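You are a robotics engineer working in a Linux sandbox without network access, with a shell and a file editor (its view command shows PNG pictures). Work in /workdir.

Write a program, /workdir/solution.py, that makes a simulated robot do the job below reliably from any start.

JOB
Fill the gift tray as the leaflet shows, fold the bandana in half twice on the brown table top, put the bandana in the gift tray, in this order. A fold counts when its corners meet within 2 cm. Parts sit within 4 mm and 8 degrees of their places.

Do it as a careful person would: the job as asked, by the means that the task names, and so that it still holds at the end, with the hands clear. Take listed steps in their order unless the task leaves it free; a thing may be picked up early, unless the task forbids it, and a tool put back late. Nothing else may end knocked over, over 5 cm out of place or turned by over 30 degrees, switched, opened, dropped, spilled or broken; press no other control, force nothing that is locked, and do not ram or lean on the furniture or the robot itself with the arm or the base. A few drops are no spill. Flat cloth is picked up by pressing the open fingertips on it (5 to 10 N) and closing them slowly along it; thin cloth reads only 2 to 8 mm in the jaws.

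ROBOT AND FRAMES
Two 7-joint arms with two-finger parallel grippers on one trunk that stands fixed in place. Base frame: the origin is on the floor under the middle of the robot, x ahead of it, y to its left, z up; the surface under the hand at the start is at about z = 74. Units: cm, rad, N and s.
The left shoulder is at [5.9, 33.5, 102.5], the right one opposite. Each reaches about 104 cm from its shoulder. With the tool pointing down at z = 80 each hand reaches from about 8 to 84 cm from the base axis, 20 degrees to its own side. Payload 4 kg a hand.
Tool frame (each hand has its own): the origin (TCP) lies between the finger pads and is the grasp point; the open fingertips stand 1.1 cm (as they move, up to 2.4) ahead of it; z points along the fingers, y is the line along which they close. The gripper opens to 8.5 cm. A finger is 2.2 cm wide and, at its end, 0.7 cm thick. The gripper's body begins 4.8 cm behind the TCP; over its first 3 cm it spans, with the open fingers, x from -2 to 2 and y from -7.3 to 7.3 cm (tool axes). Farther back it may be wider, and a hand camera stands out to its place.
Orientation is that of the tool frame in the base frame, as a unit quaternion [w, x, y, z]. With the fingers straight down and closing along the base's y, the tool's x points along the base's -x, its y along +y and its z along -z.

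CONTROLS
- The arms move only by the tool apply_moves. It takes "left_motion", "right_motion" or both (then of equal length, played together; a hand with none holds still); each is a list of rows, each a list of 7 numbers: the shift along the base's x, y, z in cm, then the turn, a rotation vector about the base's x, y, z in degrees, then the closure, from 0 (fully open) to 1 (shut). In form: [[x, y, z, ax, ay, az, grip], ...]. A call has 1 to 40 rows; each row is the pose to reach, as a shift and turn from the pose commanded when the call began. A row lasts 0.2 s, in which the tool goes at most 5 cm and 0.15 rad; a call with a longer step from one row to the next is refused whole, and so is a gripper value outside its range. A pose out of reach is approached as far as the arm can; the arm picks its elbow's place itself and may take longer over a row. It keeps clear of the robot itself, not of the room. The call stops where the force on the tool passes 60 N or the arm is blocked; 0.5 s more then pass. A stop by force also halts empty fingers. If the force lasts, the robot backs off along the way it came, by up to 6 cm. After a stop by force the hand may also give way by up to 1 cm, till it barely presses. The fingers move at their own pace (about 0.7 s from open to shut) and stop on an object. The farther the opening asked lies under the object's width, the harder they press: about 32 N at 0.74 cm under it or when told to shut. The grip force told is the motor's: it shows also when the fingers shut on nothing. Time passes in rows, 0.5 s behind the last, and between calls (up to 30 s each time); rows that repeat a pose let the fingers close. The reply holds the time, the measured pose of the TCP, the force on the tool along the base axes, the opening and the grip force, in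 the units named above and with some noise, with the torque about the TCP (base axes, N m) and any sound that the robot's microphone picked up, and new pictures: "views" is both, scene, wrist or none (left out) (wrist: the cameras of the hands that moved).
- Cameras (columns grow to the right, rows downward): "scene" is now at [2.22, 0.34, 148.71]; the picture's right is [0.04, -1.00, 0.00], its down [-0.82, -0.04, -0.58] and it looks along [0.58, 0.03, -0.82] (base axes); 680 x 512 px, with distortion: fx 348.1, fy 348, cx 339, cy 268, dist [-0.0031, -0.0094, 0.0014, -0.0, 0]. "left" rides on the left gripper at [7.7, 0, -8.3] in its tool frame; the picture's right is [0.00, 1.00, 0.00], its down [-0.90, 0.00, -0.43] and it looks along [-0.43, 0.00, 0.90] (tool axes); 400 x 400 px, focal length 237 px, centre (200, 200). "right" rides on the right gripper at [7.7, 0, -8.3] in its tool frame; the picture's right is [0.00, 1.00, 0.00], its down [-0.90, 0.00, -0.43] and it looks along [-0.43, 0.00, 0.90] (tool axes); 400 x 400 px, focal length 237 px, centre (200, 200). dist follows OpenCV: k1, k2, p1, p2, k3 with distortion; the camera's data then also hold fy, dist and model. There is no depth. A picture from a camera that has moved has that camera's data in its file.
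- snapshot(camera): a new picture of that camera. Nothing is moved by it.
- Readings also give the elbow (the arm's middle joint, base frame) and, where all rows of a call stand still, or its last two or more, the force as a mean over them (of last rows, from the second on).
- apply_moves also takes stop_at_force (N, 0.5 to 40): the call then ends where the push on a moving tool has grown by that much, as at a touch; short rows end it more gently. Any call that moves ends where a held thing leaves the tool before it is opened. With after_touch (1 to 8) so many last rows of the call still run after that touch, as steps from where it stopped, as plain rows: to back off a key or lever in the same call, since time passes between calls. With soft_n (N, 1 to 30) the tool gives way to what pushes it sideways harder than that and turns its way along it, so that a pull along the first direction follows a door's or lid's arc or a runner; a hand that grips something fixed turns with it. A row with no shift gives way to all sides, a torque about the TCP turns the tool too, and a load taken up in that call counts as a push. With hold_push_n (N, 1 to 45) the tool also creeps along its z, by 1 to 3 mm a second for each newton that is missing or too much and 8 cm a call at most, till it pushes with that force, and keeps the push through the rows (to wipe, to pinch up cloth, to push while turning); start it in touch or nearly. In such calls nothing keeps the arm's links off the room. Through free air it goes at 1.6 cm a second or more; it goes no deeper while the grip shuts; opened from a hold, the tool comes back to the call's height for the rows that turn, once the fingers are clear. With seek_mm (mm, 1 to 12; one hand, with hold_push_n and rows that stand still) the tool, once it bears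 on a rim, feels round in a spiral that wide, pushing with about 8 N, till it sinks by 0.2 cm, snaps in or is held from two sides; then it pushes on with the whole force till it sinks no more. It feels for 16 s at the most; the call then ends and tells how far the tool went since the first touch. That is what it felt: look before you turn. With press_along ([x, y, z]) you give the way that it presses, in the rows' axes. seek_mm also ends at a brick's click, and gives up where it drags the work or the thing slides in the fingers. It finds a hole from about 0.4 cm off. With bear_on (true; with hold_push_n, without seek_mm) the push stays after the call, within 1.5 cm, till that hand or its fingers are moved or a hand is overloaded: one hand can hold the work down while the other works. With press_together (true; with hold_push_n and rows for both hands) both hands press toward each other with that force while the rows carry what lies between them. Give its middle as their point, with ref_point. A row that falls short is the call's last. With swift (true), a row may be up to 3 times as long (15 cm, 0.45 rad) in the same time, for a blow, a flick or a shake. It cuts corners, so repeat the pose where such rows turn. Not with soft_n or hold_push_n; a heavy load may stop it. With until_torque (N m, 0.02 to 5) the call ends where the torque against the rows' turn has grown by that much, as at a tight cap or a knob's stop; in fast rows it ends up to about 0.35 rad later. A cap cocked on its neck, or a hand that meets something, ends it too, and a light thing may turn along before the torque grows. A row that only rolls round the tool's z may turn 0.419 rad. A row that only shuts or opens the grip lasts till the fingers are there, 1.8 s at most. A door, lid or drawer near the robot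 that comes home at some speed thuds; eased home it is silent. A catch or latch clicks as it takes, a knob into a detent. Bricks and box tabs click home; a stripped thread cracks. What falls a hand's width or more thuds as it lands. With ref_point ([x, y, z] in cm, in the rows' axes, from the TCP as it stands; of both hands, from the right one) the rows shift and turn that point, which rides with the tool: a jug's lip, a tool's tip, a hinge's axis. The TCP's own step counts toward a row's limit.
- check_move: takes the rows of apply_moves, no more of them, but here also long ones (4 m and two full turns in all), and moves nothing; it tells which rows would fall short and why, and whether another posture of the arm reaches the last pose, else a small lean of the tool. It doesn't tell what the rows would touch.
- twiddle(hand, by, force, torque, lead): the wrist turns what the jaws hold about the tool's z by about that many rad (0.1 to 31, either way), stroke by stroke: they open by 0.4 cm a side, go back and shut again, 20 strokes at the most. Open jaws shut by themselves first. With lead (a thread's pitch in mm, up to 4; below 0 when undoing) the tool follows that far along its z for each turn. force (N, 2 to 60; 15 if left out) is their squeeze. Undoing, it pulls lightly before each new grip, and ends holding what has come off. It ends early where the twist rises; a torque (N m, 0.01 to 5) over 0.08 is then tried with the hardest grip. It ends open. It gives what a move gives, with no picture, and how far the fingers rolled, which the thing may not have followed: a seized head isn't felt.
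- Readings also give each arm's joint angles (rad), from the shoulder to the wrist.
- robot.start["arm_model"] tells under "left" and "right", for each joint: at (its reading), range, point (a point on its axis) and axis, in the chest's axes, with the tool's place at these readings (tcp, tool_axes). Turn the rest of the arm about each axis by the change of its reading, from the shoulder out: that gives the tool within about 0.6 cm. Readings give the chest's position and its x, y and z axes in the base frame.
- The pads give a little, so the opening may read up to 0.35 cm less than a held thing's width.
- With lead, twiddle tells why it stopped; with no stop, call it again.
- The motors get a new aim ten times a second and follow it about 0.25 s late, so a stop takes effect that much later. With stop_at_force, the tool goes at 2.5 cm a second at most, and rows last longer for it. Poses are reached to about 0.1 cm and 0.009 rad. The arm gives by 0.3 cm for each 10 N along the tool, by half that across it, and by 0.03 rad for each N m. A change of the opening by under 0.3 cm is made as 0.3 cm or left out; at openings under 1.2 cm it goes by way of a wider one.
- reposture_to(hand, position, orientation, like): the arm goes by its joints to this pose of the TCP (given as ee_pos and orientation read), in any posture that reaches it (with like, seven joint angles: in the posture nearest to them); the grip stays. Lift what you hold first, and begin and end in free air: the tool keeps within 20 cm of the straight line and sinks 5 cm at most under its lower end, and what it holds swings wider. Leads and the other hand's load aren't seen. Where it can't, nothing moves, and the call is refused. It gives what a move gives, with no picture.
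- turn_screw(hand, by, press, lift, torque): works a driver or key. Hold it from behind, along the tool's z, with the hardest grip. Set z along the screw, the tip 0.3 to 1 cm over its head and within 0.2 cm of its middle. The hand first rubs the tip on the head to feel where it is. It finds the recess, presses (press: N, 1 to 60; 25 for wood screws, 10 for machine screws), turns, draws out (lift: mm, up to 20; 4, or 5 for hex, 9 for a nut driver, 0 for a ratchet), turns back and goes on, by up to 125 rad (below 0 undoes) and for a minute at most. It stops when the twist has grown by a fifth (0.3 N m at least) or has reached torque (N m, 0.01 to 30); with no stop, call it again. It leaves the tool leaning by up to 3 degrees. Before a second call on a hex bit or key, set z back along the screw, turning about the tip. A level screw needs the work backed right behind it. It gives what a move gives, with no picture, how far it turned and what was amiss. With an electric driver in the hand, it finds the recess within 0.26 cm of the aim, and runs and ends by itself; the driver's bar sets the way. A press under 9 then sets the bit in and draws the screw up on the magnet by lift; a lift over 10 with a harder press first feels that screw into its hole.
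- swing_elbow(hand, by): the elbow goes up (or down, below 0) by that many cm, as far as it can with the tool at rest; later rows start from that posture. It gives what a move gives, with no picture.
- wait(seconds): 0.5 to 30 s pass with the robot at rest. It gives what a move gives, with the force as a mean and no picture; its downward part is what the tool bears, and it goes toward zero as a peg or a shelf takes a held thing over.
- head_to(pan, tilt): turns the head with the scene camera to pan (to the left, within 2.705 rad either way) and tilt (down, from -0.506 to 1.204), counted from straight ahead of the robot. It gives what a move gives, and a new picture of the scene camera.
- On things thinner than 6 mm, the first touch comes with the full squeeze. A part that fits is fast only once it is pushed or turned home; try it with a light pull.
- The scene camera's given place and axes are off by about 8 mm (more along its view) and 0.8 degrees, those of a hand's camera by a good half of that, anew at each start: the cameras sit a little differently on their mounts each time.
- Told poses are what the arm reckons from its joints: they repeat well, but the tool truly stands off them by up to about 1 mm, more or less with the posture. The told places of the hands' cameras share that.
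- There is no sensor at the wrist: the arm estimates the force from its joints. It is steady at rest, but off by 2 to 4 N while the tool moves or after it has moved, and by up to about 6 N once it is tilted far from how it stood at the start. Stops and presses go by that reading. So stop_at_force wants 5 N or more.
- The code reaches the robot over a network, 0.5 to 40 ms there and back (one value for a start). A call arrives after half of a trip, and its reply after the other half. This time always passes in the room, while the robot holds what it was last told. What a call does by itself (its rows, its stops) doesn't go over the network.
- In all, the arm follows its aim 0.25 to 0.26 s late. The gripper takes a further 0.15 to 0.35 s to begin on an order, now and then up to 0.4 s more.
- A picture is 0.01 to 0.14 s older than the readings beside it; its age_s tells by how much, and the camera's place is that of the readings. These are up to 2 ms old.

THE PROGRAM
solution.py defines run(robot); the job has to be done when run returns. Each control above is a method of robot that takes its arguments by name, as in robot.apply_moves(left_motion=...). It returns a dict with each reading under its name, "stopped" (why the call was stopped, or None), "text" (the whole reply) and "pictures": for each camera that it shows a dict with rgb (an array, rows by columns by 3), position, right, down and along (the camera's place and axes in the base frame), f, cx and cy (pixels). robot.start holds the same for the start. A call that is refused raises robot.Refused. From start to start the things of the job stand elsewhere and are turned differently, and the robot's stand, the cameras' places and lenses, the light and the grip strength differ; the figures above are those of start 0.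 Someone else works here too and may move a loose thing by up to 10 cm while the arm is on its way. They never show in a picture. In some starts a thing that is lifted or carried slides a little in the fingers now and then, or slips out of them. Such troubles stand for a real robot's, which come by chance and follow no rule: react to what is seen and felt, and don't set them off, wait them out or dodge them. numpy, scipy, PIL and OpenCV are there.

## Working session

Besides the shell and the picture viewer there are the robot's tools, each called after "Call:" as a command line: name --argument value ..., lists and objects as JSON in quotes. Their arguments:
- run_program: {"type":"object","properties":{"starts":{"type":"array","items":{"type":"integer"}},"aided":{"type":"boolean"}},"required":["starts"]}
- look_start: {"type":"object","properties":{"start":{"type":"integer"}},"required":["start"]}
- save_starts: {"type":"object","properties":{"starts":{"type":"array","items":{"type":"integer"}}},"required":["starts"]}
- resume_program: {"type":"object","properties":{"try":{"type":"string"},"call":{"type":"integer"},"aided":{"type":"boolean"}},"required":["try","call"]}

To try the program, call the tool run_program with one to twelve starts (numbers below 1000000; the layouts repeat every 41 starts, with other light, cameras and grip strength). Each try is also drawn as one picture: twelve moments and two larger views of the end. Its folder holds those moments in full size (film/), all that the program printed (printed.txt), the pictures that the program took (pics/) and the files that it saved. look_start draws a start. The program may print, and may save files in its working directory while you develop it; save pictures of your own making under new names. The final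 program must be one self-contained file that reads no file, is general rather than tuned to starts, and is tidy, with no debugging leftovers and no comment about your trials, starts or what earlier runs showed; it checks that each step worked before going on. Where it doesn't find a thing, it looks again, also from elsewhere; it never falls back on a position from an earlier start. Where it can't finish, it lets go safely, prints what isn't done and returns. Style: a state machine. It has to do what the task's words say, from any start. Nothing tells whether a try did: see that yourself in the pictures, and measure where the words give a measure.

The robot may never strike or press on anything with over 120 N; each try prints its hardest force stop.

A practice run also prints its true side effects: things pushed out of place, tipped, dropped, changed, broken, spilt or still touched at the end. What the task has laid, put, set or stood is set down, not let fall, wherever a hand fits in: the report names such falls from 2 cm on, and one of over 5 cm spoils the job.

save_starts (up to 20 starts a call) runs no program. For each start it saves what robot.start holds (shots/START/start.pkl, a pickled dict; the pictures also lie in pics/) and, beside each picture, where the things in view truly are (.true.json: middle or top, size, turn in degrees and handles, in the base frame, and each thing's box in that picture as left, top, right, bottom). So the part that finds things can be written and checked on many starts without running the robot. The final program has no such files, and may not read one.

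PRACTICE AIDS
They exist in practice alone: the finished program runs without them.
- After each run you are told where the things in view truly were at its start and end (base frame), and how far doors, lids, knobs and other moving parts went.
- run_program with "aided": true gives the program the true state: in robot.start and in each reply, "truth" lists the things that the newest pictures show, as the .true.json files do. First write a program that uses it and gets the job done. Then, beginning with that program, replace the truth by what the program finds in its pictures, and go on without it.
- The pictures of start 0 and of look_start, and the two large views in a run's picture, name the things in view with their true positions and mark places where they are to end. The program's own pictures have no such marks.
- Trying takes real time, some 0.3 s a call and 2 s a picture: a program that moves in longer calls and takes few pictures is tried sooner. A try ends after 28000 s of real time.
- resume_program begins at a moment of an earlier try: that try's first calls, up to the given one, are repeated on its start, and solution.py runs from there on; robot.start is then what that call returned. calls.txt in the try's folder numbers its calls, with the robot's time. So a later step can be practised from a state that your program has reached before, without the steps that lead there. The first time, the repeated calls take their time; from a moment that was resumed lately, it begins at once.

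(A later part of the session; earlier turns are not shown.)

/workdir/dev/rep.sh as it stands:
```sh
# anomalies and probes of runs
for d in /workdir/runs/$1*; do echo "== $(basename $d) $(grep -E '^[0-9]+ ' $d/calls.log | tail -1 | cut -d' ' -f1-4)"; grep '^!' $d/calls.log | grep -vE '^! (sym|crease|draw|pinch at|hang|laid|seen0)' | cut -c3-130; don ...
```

Call:
run_program --starts '[208,209,210,214,219,223,224,225]' --aided true

```text
start 208: the program ran to its end; ended at 505 s after 217 calls; force stops 0; side effects: none; picture: runs/124_start208/film.png
truly, at the start (base frame, cm): gift tray middle [53.8, -55.0, 75.5], turned 113.0 degrees; divider bar middle [66.0, -17.8, 75.8], turned -89.0 degrees; velvet insert middle [73.2, -14.7, 77.3], turned 86.0 degrees; yellow miniature middle [43.3, -34.6, 76.5], turned -137.0 degrees; green miniature middle [50.1, -20.1, 76.5], turned -103.0 degrees; blue miniature middle [50.8, -27.3, 76.5], turned -113.0 degrees; pink miniature middle [54.1, -16.8, 76.5], turned 137.0 degrees; hand cream pot middle [56.7, -23.3, 75.6], turned 67.0 degrees; gold scarf ring middle [56.0, -31.5, 74.7], turned -102.0 degrees; silver scarf ring middle [60.9, -17.7, 74.7], turned 17.0 degrees; bandana middle [53.4, 17.0, 74.2], its own corners [[33.7, 28.6, 74.2], [41.2, -2.3, 74.1], [73.1, 4.5, 74.3], [65.8, 36.7, 74.1]], 94% lying open; brown table top top [70.5, -13.0, 74.0], turned -90.0 degrees; gift tray top [57.3, -53.5, 74.4], turned 113.0 degrees
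truly, at the end (base frame, cm): gift tray middle [53.4, -55.6, 75.5], turned 113.0 degrees; divider bar middle [47.1, -58.3, 76.2], turned -67.0 degrees; velvet insert middle [43.2, -59.8, 77.7], turned -67.0 degrees; yellow miniature middle [43.3, -34.6, 76.5], turned -137.0 degrees; green miniature middle [50.1, -20.1, 76.5], turned -103.0 degrees; blue miniature middle [50.8, -27.3, 76.5], turned -113.0 degrees; pink miniature middle [54.1, -16.8, 76.5], turned 137.0 degrees; hand cream pot middle [56.7, -23.3, 75.6], turned 67.0 degrees; gold scarf ring middle [56.0, -31.5, 74.7], turned -102.0 degrees; silver scarf ring middle [60.9, -17.7, 74.7], turned 17.0 degrees; bandana middle [53.4, 17.0, 74.2], its own corners [[33.7, 28.6, 74.2], [41.2, -2.3, 74.1], [73.1, 4.5, 74.3], [65.8, 36.7, 74.1]], 94% lying open; brown table top top [70.5, -13.0, 74.0], turned -90.0 degrees; gift tray top [56.9, -54.1, 74.4], turned 113.0 degrees
ok
! GAVE UP seating the insert
! END insert 0.12 0.17 -0.00 yellow -14.96 9.94 -2.60 green -28.75 21.86 -2.60 blue -24.95 19.69 -2.60 pink -36.42 26.83 -2.60 pot -33.07 26.69 -2.60 gold ring -29.44 22.84 -4.20 silver ring -40.23 32.74 -5.70 | cloth 46.2 at 66.8 -24.5 top 76.0 real 850

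start 209: the program ran to its end; ended at 424 s after 250 calls; force stops 0; side effects: none; picture: runs/124_start209/film.png
truly, at the start (base frame, cm): gift tray middle [54.1, -40.3, 75.5], turned -77.0 degrees; divider bar middle [67.7, -5.9, 75.8], turned -126.0 degrees; velvet insert middle [55.6, -8.3, 77.3], turned -95.0 degrees; yellow miniature middle [46.8, -5.9, 76.5], turned -23.0 degrees; green miniature middle [47.2, 5.7, 76.5], turned 117.0 degrees; blue miniature middle [38.1, -6.5, 76.5], turned -92.0 degrees; pink miniature middle [32.9, -8.4, 76.5], turned 49.0 degrees; hand cream pot middle [31.9, -25.4, 75.6], turned 174.0 degrees; gold scarf ring middle [40.0, -19.2, 74.7], turned -101.0 degrees; silver scarf ring middle [40.2, -11.8, 74.7], turned -144.0 degrees; bandana middle [53.0, 27.6, 74.2], its own corners [[35.7, 42.6, 74.2], [37.5, 10.9, 74.1], [70.1, 11.8, 74.3], [68.7, 44.9, 74.1]], 94% lying open; brown table top top [65.5, -3.0, 74.0], turned -90.0 degrees; gift tray top [50.4, -41.1, 74.4], turned -77.0 degrees; leaflet middle [88.5, -17.6, 87.3], turned -97.0 degrees
truly, at the end (base frame, cm): gift tray middle [54.6, -40.5, 75.5], turned -78.0 degrees; divider bar middle [61.3, -39.1, 76.2], turned 103.0 degrees; velvet insert middle [65.2, -38.3, 77.7], turned -77.0 degrees; yellow miniature middle [63.4, -30.3, 79.1], turned -78.0 degrees; green miniature middle [64.1, -33.3, 79.1], turned 102.0 degrees; blue miniature middle [64.7, -36.3, 79.1], turned -77.0 degrees; pink miniature middle [65.5, -39.3, 79.1], turned -77.0 degrees; hand cream pot middle [66.3, -42.9, 78.2], turned 162.0 degrees; gold scarf ring middle [67.1, -46.5, 78.9], turned -110.0 degrees; silver scarf ring middle [67.1, -46.5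, 80.4], turned -164.0 degrees; bandana middle [50.7, -41.3, 74.9], its own corners [[56.5, -31.9, 74.8], [56.9, -31.8, 74.6], [57.3, -32.0, 74.5], [56.5, -31.7, 75.0]], 25% lying open; brown table top top [65.5, -3.0, 74.0], turned -90.0 degrees; gift tray top [50.9, -41.3, 74.4], turned -78.0 degrees
ok
! END insert 0.05 -0.03 -0.00 | cloth 1.0 at -0.0 -0.1 top 76.6 real 918

start 210: the program ran to its end; ended at 535 s after 294 calls; force stops 0; side effects: none; picture: runs/124_start210/film.png
truly, at the start (base frame, cm): gift tray middle [58.4, -39.1, 75.5], turned -174.0 degrees; divider bar middle [72.2, -6.1, 75.8], turned 94.0 degrees; velvet insert middle [62.7, -9.6, 77.3], turned -110.0 degrees; yellow miniature middle [49.6, -3.8, 76.5], turned -157.0 degrees; green miniature middle [42.8, -9.0, 76.5], turned -34.0 degrees; blue miniature middle [49.3, -8.0, 76.5], turned 122.0 degrees; pink miniature middle [79.5, -13.6, 76.5], turned -80.0 degrees; hand cream pot middle [52.3, 9.6, 75.6], turned -51.0 degrees; gold scarf ring middle [53.2, -18.2, 74.7], turned 36.0 degrees; silver scarf ring middle [42.7, -2.4, 74.7], turned -155.0 degrees; bandana middle [62.9, 31.8, 74.2], its own corners [[47.2, 48.5, 74.2], [45.8, 16.8, 74.1], [78.3, 14.4, 74.3], [80.3, 47.4, 74.1]], 95% lying open; brown table top top [75.5, 2.0, 74.0], turned -90.0 degrees; gift tray top [58.0, -35.4, 74.4], turned -174.0 degrees; leaflet middle [94.9, -18.7, 87.3], turned -95.0 degrees
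truly, at the end (base frame, cm): gift tray middle [58.9, -39.7, 75.5], turned -174.0 degrees; divider bar middle [59.5, -46.4, 76.2], turned -174.0 degrees; velvet insert middle [59.7, -50.6, 77.7], turned -174.0 degrees; yellow miniature middle [67.8, -49.8, 79.1], turned -174.0 degrees; green miniature middle [64.8, -50.0, 79.1], turned 6.0 degrees; blue miniature middle [61.6, -50.4, 79.1], turned -174.0 degrees; pink miniature middle [58.6, -50.6, 79.1], turned -174.0 degrees; hand cream pot middle [55.0, -51.1, 78.2], turned -58.0 degrees; gold scarf ring middle [51.3, -51.4, 78.9], turned 57.0 degrees; silver scarf ring middle [51.3, -51.4, 80.4], turned -152.0 degrees; bandana middle [58.5, -35.7, 74.8], its own corners [[65.7, -27.0, 74.7], [65.8, -27.1, 74.6], [66.1, -27.4, 74.5], [65.9, -27.1, 75.0]], 25% lying open; brown table top top [75.5, 2.0, 74.0], turned -90.0 degrees; gift tray top [58.5, -35.9, 74.4], turned -174.0 degrees
ok
! END divider 0.10 -0.20 -0.00 insert 0.34 0.06 -0.00 | cloth 0.6 at -0.0 -0.1 top 76.6 real 1135

start 214: the program ran to its end; ended at 449 s after 255 calls; force stops 0; side effects: none; picture: runs/124_start214/film.png
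truly, at the start (base frame, cm): gift tray middle [51.5, -42.2, 75.5], turned 81.0 degrees; divider bar middle [62.1, -12.8, 75.8], turned -87.0 degrees; velvet insert middle [55.1, -13.9, 77.3], turned -96.0 degrees; yellow miniature middle [30.9, -15.3, 76.5], turned -148.0 degrees; green miniature middle [36.0, -12.3, 76.5], turned -60.0 degrees; blue miniature middle [70.9, -17.2, 76.5], turned -170.0 degrees; pink miniature middle [72.3, -12.8, 76.5], turned -102.0 degrees; hand cream pot middle [40.0, -24.3, 75.6], turned -89.0 degrees; gold scarf ring middle [44.2, -12.0, 74.7], turned 147.0 degrees; silver scarf ring middle [43.2, -0.3, 74.7], turned 105.0 degrees; bandana middle [54.0, 23.3, 74.2], its own corners [[33.1, 32.6, 74.2], [44.1, 2.8, 74.1], [74.9, 13.1, 74.3], [64.1, 44.3, 74.1]], 94% lying open; brown table top top [65.5, -8.0, 74.0], turned -90.0 degrees; gift tray top [55.3, -42.8, 74.4], turned 81.0 degrees; leaflet middle [87.1, -39.5, 87.3], turned -93.0 degrees
truly, at the end (base frame, cm): gift tray middle [51.2, -41.9, 75.5], turned 80.0 degrees; divider bar middle [44.6, -40.7, 76.2], turned -100.0 degrees; velvet insert middle [40.5, -40.0, 77.7], turned 81.0 degrees; yellow miniature middle [39.1, -48.1, 79.1], turned 81.0 degrees; green miniature middle [39.7, -45.0, 79.1], turned -99.0 degrees; blue miniature middle [40.1, -42.0, 79.1], turned 81.0 degrees; pink miniature middle [40.6, -38.9, 79.1], turned -100.0 degrees; hand cream pot middle [41.2, -35.4, 78.2], turned -95.0 degrees; gold scarf ring middle [41.8, -31.8, 78.9], turned 156.0 degrees; silver scarf ring middle [41.8, -31.8, 80.4], turned 95.0 degrees; bandana middle [55.2, -42.3, 74.8], its own corners [[64.3, -35.7, 74.8], [64.4, -35.8, 74.6], [64.6, -35.9, 74.5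], [64.5, -35.8, 75.0]], 25% lying open; brown table top top [65.5, -8.0, 74.0], turned -90.0 degrees; gift tray top [55.0, -42.5, 74.4], turned 80.0 degrees
ok
! END divider 0.04 -0.22 -0.00 insert 0.01 0.01 -0.00 | cloth 0.5 at 0.3 -0.1 top 76.3 real 1005

start 219: the program ran to its end; ended at 512 s after 275 calls; force stops 0; side effects: none; picture: runs/124_start219/film.png
truly, at the start (base frame, cm): gift tray middle [70.1, -54.0, 75.5], turned 91.0 degrees; divider bar middle [89.7, -17.2, 75.8], turned -89.0 degrees; velvet insert middle [72.8, -19.7, 77.3], turned -94.0 degrees; yellow miniature middle [51.4, -33.8, 76.5], turned -14.0 degrees; green miniature middle [69.7, -33.4, 76.5], turned 41.0 degrees; blue miniature middle [59.4, -13.3, 76.5], turned -1.0 degrees; pink miniature middle [63.3, -4.5, 76.5], turned 94.0 degrees; hand cream pot middle [62.8, -37.4, 75.6], turned -79.0 degrees; gold scarf ring middle [61.5, -29.9, 74.7], turned -162.0 degrees; silver scarf ring middle [60.5, -21.1, 74.7], turned 87.0 degrees; bandana middle [71.7, 18.8, 74.2], its own corners [[55.3, 34.8, 74.2], [55.2, 3.0, 74.1], [87.8, 2.0, 74.3], [88.4, 35.0, 74.1]], 94% lying open; brown table top top [85.5, -13.0, 74.0], turned -90.0 degrees; gift tray top [73.9, -53.9, 74.4], turned 91.0 degrees
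truly, at the end (base frame, cm): gift tray middle [69.6, -54.4, 75.5], turned 91.0 degrees; divider bar middle [62.8, -54.5, 76.2], turned -89.0 degrees; velvet insert middle [58.6, -54.4, 77.7], turned 91.0 degrees; yellow miniature middle [58.6, -62.6, 79.1], turned -89.0 degrees; green miniature middle [58.6, -59.5, 79.1], turned -89.0 degrees; blue miniature middle [58.6, -56.4, 79.1], turned -89.0 degrees; pink miniature middle [58.5, -53.4, 79.1], turned 91.0 degrees; hand cream pot middle [58.5, -49.7, 78.2], turned -93.0 degrees; gold scarf ring middle [58.5, -46.1, 78.9], turned -164.0 degrees; silver scarf ring middle [58.5, -46.1, 80.4], turned 76.0 degrees; bandana middle [73.1, -53.4, 74.9], its own corners [[79.5, -44.6, 75.2], [79.7, -44.6, 75.0], [79.7, -43.9, 75.3], [79.9, -44.8, 75.3]], 25% lying open; brown table top top [85.5, -13.0, 74.0], turned -90.0 degrees; gift tray top [73.4, -54.4, 74.4], turned 91.0 degrees
ok
! END insert 0.19 0.14 -0.00 | cloth 0.9 at 0.9 0.4 top 76.7 real 1099

start 223: the program ran to its end; ended at 456 s after 252 calls; force stops 0; side effects: none; picture: runs/124_start223/film.png
truly, at the start (base frame, cm): gift tray middle [56.1, -55.6, 75.5], turned -116.0 degrees; divider bar middle [63.5, -25.3, 75.8], turned -89.0 degrees; velvet insert middle [56.6, -21.8, 77.3], turned -81.0 degrees; yellow miniature middle [52.8, -8.9, 76.5], turned -4.0 degrees; green miniature middle [67.6, -27.8, 76.5], turned 66.0 degrees; blue miniature middle [47.2, -24.1, 76.5], turned 167.0 degrees; pink miniature middle [53.9, -34.9, 76.5], turned 163.0 degrees; hand cream pot middle [45.5, -11.4, 75.6], turned -158.0 degrees; gold scarf ring middle [36.1, -33.3, 74.7], turned -47.0 degrees; silver scarf ring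 middle [69.0, -33.0, 74.7], turned -145.0 degrees; bandana middle [53.9, 11.7, 74.2], its own corners [[37.3, 27.3, 74.2], [37.7, -4.4, 74.1], [70.3, -4.8, 74.3], [70.3, 28.2, 74.1]], 94% lying open; brown table top top [70.5, -18.0, 74.0], turned -90.0 degrees; gift tray top [52.6, -54.0, 74.4], turned -116.0 degrees
truly, at the end (base frame, cm): gift tray middle [56.6, -55.4, 75.5], turned -116.0 degrees; divider bar middle [62.7, -58.4, 76.2], turned -116.0 degrees; velvet insert middle [66.3, -60.1, 77.7], turned -116.0 degrees; yellow miniature middle [69.9, -52.7, 79.1], turned 64.0 degrees; green miniature middle [68.6, -55.6, 79.1], turned 64.0 degrees; blue miniature middle [67.1, -58.3, 79.1], turned -115.0 degrees; pink miniature middle [65.7, -61.1, 79.1], turned -116.0 degrees; hand cream pot middle [64.2, -64.4, 78.2], turned -157.0 degrees; gold scarf ring middle [62.6, -67.7, 78.9], turned -43.0 degrees; silver scarf ring middle [62.6, -67.7, 80.4], turned -139.0 degrees; bandana middle [53.6, -53.9, 74.8], its own corners [[64.0, -49.8, 74.7], [64.2, -50.2, 74.7], [64.4, -50.1, 74.5], [64.2, -50.0, 75.0]], 26% lying open; brown table top top [70.5, -18.0, 74.0], turned -90.0 degrees; gift tray top [53.2, -53.7, 74.4], turned -116.0 degrees
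ok
! END insert -0.03 -0.08 -0.00 | cloth 0.5 at -0.0 0.5 top 76.3 real 1008

start 224: the program ran to its end; ended at 475 s after 257 calls; force stops 0; side effects: none; picture: runs/124_start224/film.png
truly, at the start (base frame, cm): gift tray middle [60.8, -50.2, 75.5], turned 160.0 degrees; divider bar middle [72.4, -8.7, 75.8], turned -92.0 degrees; velvet insert middle [60.9, -13.9, 77.3], turned -76.0 degrees; yellow miniature middle [50.8, -16.1, 76.5], turned -26.0 degrees; green miniature middle [47.4, -5.8, 76.5], turned 6.0 degrees; blue miniature middle [45.9, -20.4, 76.5], turned -55.0 degrees; pink miniature middle [41.1, -17.5, 76.5], turned 39.0 degrees; hand cream pot middle [41.7, -1.6, 75.6], turned 32.0 degrees; gold scarf ring middle [41.8, -10.7, 74.7], turned -152.0 degrees; silver scarf ring middle [48.1, -10.5, 74.7], turned -9.0 degrees; bandana middle [60.4, 23.7, 74.2], its own corners [[42.5, 37.9, 74.2], [45.6, 6.3, 74.1], [78.1, 8.6, 74.3], [75.4, 41.5, 74.1]], 94% lying open; brown table top top [70.5, -8.0, 74.0], turned -90.0 degrees; gift tray top [62.1, -46.7, 74.4], turned 160.0 degrees
truly, at the end (base frame, cm): gift tray middle [60.9, -50.9, 75.5], turned 160.0 degrees; divider bar middle [58.6, -57.3, 76.2], turned -20.0 degrees; velvet insert middle [57.0, -61.1, 77.7], turned 160.0 degrees; yellow miniature middle [64.7, -63.9, 79.1], turned -20.0 degrees; green miniature middle [61.8, -62.9, 79.1], turned -20.0 degrees; blue miniature middle [58.8, -61.8, 79.1], turned -20.0 degrees; pink miniature middle [56.0, -60.7, 79.1], turned -20.0 degrees; hand cream pot middle [52.6, -59.5, 78.2], turned 39.0 degrees; gold scarf ring middle [49.1, -58.1, 78.9], turned -158.0 degrees; silver scarf ring middle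 [49.1, -58.1, 80.4], turned -15.0 degrees; bandana middle [62.4, -47.3, 74.8], its own corners [[72.7, -42.7, 74.8], [72.8, -42.9, 74.7], [72.9, -42.8, 74.5], [72.9, -42.8, 75.0]], 25% lying open; brown table top top [70.5, -8.0, 74.0], turned -90.0 degrees; gift tray top [62.2, -47.4, 74.4], turned 160.0 degrees
ok
! END insert 0.18 0.06 -0.00 | cloth 0.5 at -0.2 0.0 top 76.5 real 1086

start 225: the program ran to its end; ended at 997 s after 421 calls; force stops 0; side effects: none; picture: runs/124_start225/film.png
truly, at the start (base frame, cm): gift tray middle [50.8, -41.7, 75.5], turned 1.0 degrees; divider bar middle [59.5, -5.8, 75.8], turned -86.0 degrees; velvet insert middle [51.9, -10.6, 77.3], turned 102.0 degrees; yellow miniature middle [66.3, -18.5, 76.5], turned 159.0 degrees; green miniature middle [37.0, -15.1, 76.5], turned 73.0 degrees; blue miniature middle [49.0, 3.4, 76.5], turned 105.0 degrees; pink miniature middle [41.1, -13.4, 76.5], turned -114.0 degrees; hand cream pot middle [34.4, 2.1, 75.6], turned 113.0 degrees; gold scarf ring middle [35.0, -6.9, 74.7], turned 161.0 degrees; silver scarf ring middle [65.1, -5.0, 74.7], turned 76.0 degrees; bandana middle [50.7, 31.3, 74.2], its own corners [[30.8, 42.5, 74.2], [38.9, 11.8, 74.1], [70.6, 19.2, 74.3], [62.6, 51.3, 74.1]], 94% lying open; brown table top top [65.5, -3.0, 74.0], turned -90.0 degrees; gift tray top [50.9, -45.5, 74.4], turned 1.0 degrees; leaflet middle [86.2, -35.5, 87.3], turned -105.0 degrees
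truly, at the end (base frame, cm): gift tray middle [51.2, -41.3, 75.5], turned 0.0 degrees; divider bar middle [51.2, -34.5, 76.2], turned -179.0 degrees; velvet insert middle [51.0, -30.4, 77.7], turned 0.0 degrees; yellow miniature middle [42.8, -30.4, 79.1], turned -179.0 degrees; green miniature middle [45.9, -30.4, 79.1], turned 1.0 degrees; blue miniature middle [49.1, -30.4, 79.1], turned 1.0 degrees; pink miniature middle [52.1, -30.4, 79.1], turned -179.0 degrees; hand cream pot middle [55.7, -30.3, 78.2], turned 127.0 degrees; gold scarf ring middle [59.4, -30.3, 78.9], turned 166.0 degrees; silver scarf ring middle [59.4, -30.3, 80.4], turned 74.0 degrees; bandana middle [51.3, -45.4, 74.8], its own corners [[43.0, -37.8, 74.7], [43.1, -37.6, 74.7], [43.2, -37.4, 74.5], [43.1, -37.6, 75.0]], 25% lying open; brown table top top [65.5, -3.0, 74.0], turned -90.0 degrees; gift tray top [51.3, -45.1, 74.4], turned 0.0 degrees
ok
! END insert -0.20 0.04 -0.00 | cloth 0.5 at 0.1 -0.2 top 76.5 real 1787
```

```bash
cd /workdir; sh dev/rep.sh 124 | cut -c1-140 | head -210
```

```text
== 124_start208 217 repos t505.0 r850
seat_part insert the right hand was stopped: stopped in row 15 (right hand): the held thing left the tool; 
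handed over insert 5.57 [-2.3, 0.0, 0.6]
handed over insert 3.76 [-3.3, -0.4, 0.8]
rim insert 0 1.52
rim insert 1 1.49
rim insert 2 1.52
set down insert [55. -8. 74.] 2.48
handed over insert 5.57 [-2.1, 0.9, -0.3]
handed over insert 3.76 [-2.1, -0.1, 0.1]
not seated insert
not seated twice insert
pushed insert [ 51.5  -81.8   78.16] [ 48.5  -74.78  78.2 ] [ 36.67 -26.09]
pushed insert [ 51.47 -81.88  78.16] [ 48.54 -74.7   78.13] [ 36.64 -26.13]
GAVE UP seating the insert
END insert 0.12 0.17 -0.00 yellow -14.96 9.94 -2.60 green -28.75 21.86 -2.60 blue -24.95 19.69 -2.60 pink -36.42 26.83 -2.60 pot
== 124_start209 250 repos t423.5 r918
slid in hand green [ 0.   -0.02  0.65] 1.0
seen1 pairs 0.4(0.4 0.0 0.2) 0.5(0.3 -0.2 0.3) top 75.2
seen2 1.4 al 0.4 0.2 -0.7 0.2 sd 0.4 0.1 -0.5 0.1 top 76.4
seen2 1.0 al -0.0 0.1 -0.3 0.2 sd 0.3 -0.1 -0.5 0.3 top 77.4
seen2 1.0 al 0.0 0.0 -0.3 0.2 sd 0.3 -0.1 -0.5 0.3 top 76.6 0.0
END insert 0.05 -0.03 -0.00 | cloth 1.0 at -0.0 -0.1 top 76.6 real 918
== 124_start210 294 repos t534.9 r1136
set down yellow [46.  4. 74.] 0.01
slid in hand blue [ 0.18 -0.08  0.  ] 0.76
set down pink [ 55. -11.  74.] 0.01
seat_part gold ring the right hand was stopped: stopped in row 11 (right hand): the held thing left the tool; 
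seen1 pairs 0.4(0.4 0.0 0.2) 0.5(0.4 -0.2 0.2) top 75.0
seen2 0.9 al 0.3 -0.1 -0.5 0.2 sd 0.2 0.0 -0.2 -0.1 top 76.0
seen2 0.7 al 0.2 -0.0 -0.2 0.1 sd 0.2 0.1 -0.2 -0.1 top 77.3
seen2 0.6 al 0.2 0.1 -0.3 0.0 sd 0.2 0.1 -0.2 -0.0 top 76.6 0.0
END divider 0.10 -0.20 -0.00 insert 0.34 0.06 -0.00 | cloth 0.6 at -0.0 -0.1 top 76.6 real 1135
== 124_start214 255 repos t448.8 r1006
slid in hand insert [0.03 0.09 0.62] 0.78
slid in hand pink [-0.   -0.06  0.32] 1.0
slid in hand pot [0.01 0.01 0.42] 0.97
seen1 pairs 0.4(0.3 0.0 0.2) 0.5(0.3 -0.2 0.3) top 75.1
seen2 0.9 al 0.3 0.1 -0.5 0.2 sd 0.1 0.2 -0.2 -0.2 top 75.9
seen2 0.5 al 0.1 -0.0 -0.1 0.0 sd 0.2 0.0 -0.2 -0.0 top 76.7
seen2 0.5 al 0.1 -0.0 -0.1 0.0 sd 0.2 0.0 -0.2 -0.0 top 76.3 0.0
END divider 0.04 -0.22 -0.00 insert 0.01 0.01 -0.00 | cloth 0.5 at 0.3 -0.1 top 76.3 real 1005
== 124_start219 275 repos t511.9 r1099
slid in hand insert [-0.08 -0.03  0.38] 0.83
seen1 pairs 0.4(0.2 -0.1 0.3) 0.5(0.4 -0.1 0.2) top 75.0
seen2 1.1 al 0.5 -0.1 -0.6 0.1 sd -0.1 0.4 0.1 -0.4 top 76.1
seen2 0.9 al -0.1 -0.1 0.6 -0.3 sd 0.2 0.1 -0.1 -0.1 top 77.6
seen2 0.9 al -0.1 -0.1 0.6 -0.3 sd 0.2 -0.0 -0.0 -0.1 top 76.9 0.0
seen2 0.9 al -0.1 -0.1 0.6 -0.3 sd 0.2 0.0 -0.0 -0.2 top 76.7 0.0
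END insert 0.19 0.14 -0.00 | cloth 0.9 at 0.9 0.4 top 76.7 real 1099
== 124_start223 252 repos t455.8 r1009
slid in hand blue [-0.01 -0.04  0.43] 1.0
slid in hand pink [ 0.01 -0.05  0.65] 0.97
seen1 pairs 0.4(0.3 -0.1 0.3) 0.5(0.4 0.1 0.2) top 75.0
seen2 1.1 al 0.4 -0.1 -0.6 0.3 sd 0.1 0.2 -0.2 -0.1 top 76.1
seen2 0.5 al 0.0 -0.1 0.0 0.0 sd 0.2 -0.1 -0.2 0.0 top 77.0
seen2 0.5 al 0.1 -0.2 0.0 0.0 sd 0.3 -0.1 -0.2 0.0 top 76.3 0.0
END insert -0.03 -0.08 -0.00 | cloth 0.5 at -0.0 0.5 top 76.3 real 1008
== 124_start224 257 repos t474.5 r1086
seen1 pairs 0.4(0.2 -0.2 0.3) 0.5(0.5 -0.1 0.2) top 75.1
seen2 0.9 al 0.2 0.0 -0.5 0.2 sd 0.1 0.1 -0.1 -0.2 top 76.1
seen2 0.5 al 0.1 -0.1 0.0 -0.0 sd 0.1 0.0 -0.0 -0.1 top 77.1
seen2 0.5 al 0.1 -0.1 0.0 0.0 sd 0.2 -0.0 -0.1 -0.1 top 76.5 0.0
END insert 0.18 0.06 -0.00 | cloth 0.5 at -0.2 0.0 top 76.5 real 1086
== 124_start225 421 repos t997.0 r1788
seat_part insert the right hand was stopped: stopped in row 14 (right hand): the held thing left the tool; 
lost insert
lost insert
lost insert
lost insert
lost insert
askew insert [ 51.73 -25.38  78.24] [-0.16 -0.32  0.93]
set down insert [52. -8. 74.] -0.03
slid in hand yellow [0.02 0.   1.35] 0.8
seen1 pairs 0.4(0.2 -0.2 0.3) 0.5(0.5 0.0 0.2) top 75.2
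seen2 1.0 al 0.3 0.1 -0.6 0.2 sd 0.2 0.1 -0.2 -0.2 top 76.2
slid [ 51.09 -41.38] 1 [ 51.09 -41.38] -74 [ 0. -0.]
seen2 0.5 al 0.1 -0.1 -0.1 0.1 sd 0.2 -0.1 -0.2 0.0 top 77.1
seen2 0.5 al 0.1 -0.0 -0.1 -0.0 sd 0.3 -0.0 -0.2 -0.0 top 76.5 0.0
slid [ 50.88 -41.42] -73 [ 51.09 -41.38] 1 [-0.34 -0.12]
END insert -0.20 0.04 -0.00 | cloth 0.5 at 0.1 -0.2 top 76.5 real 1787
```

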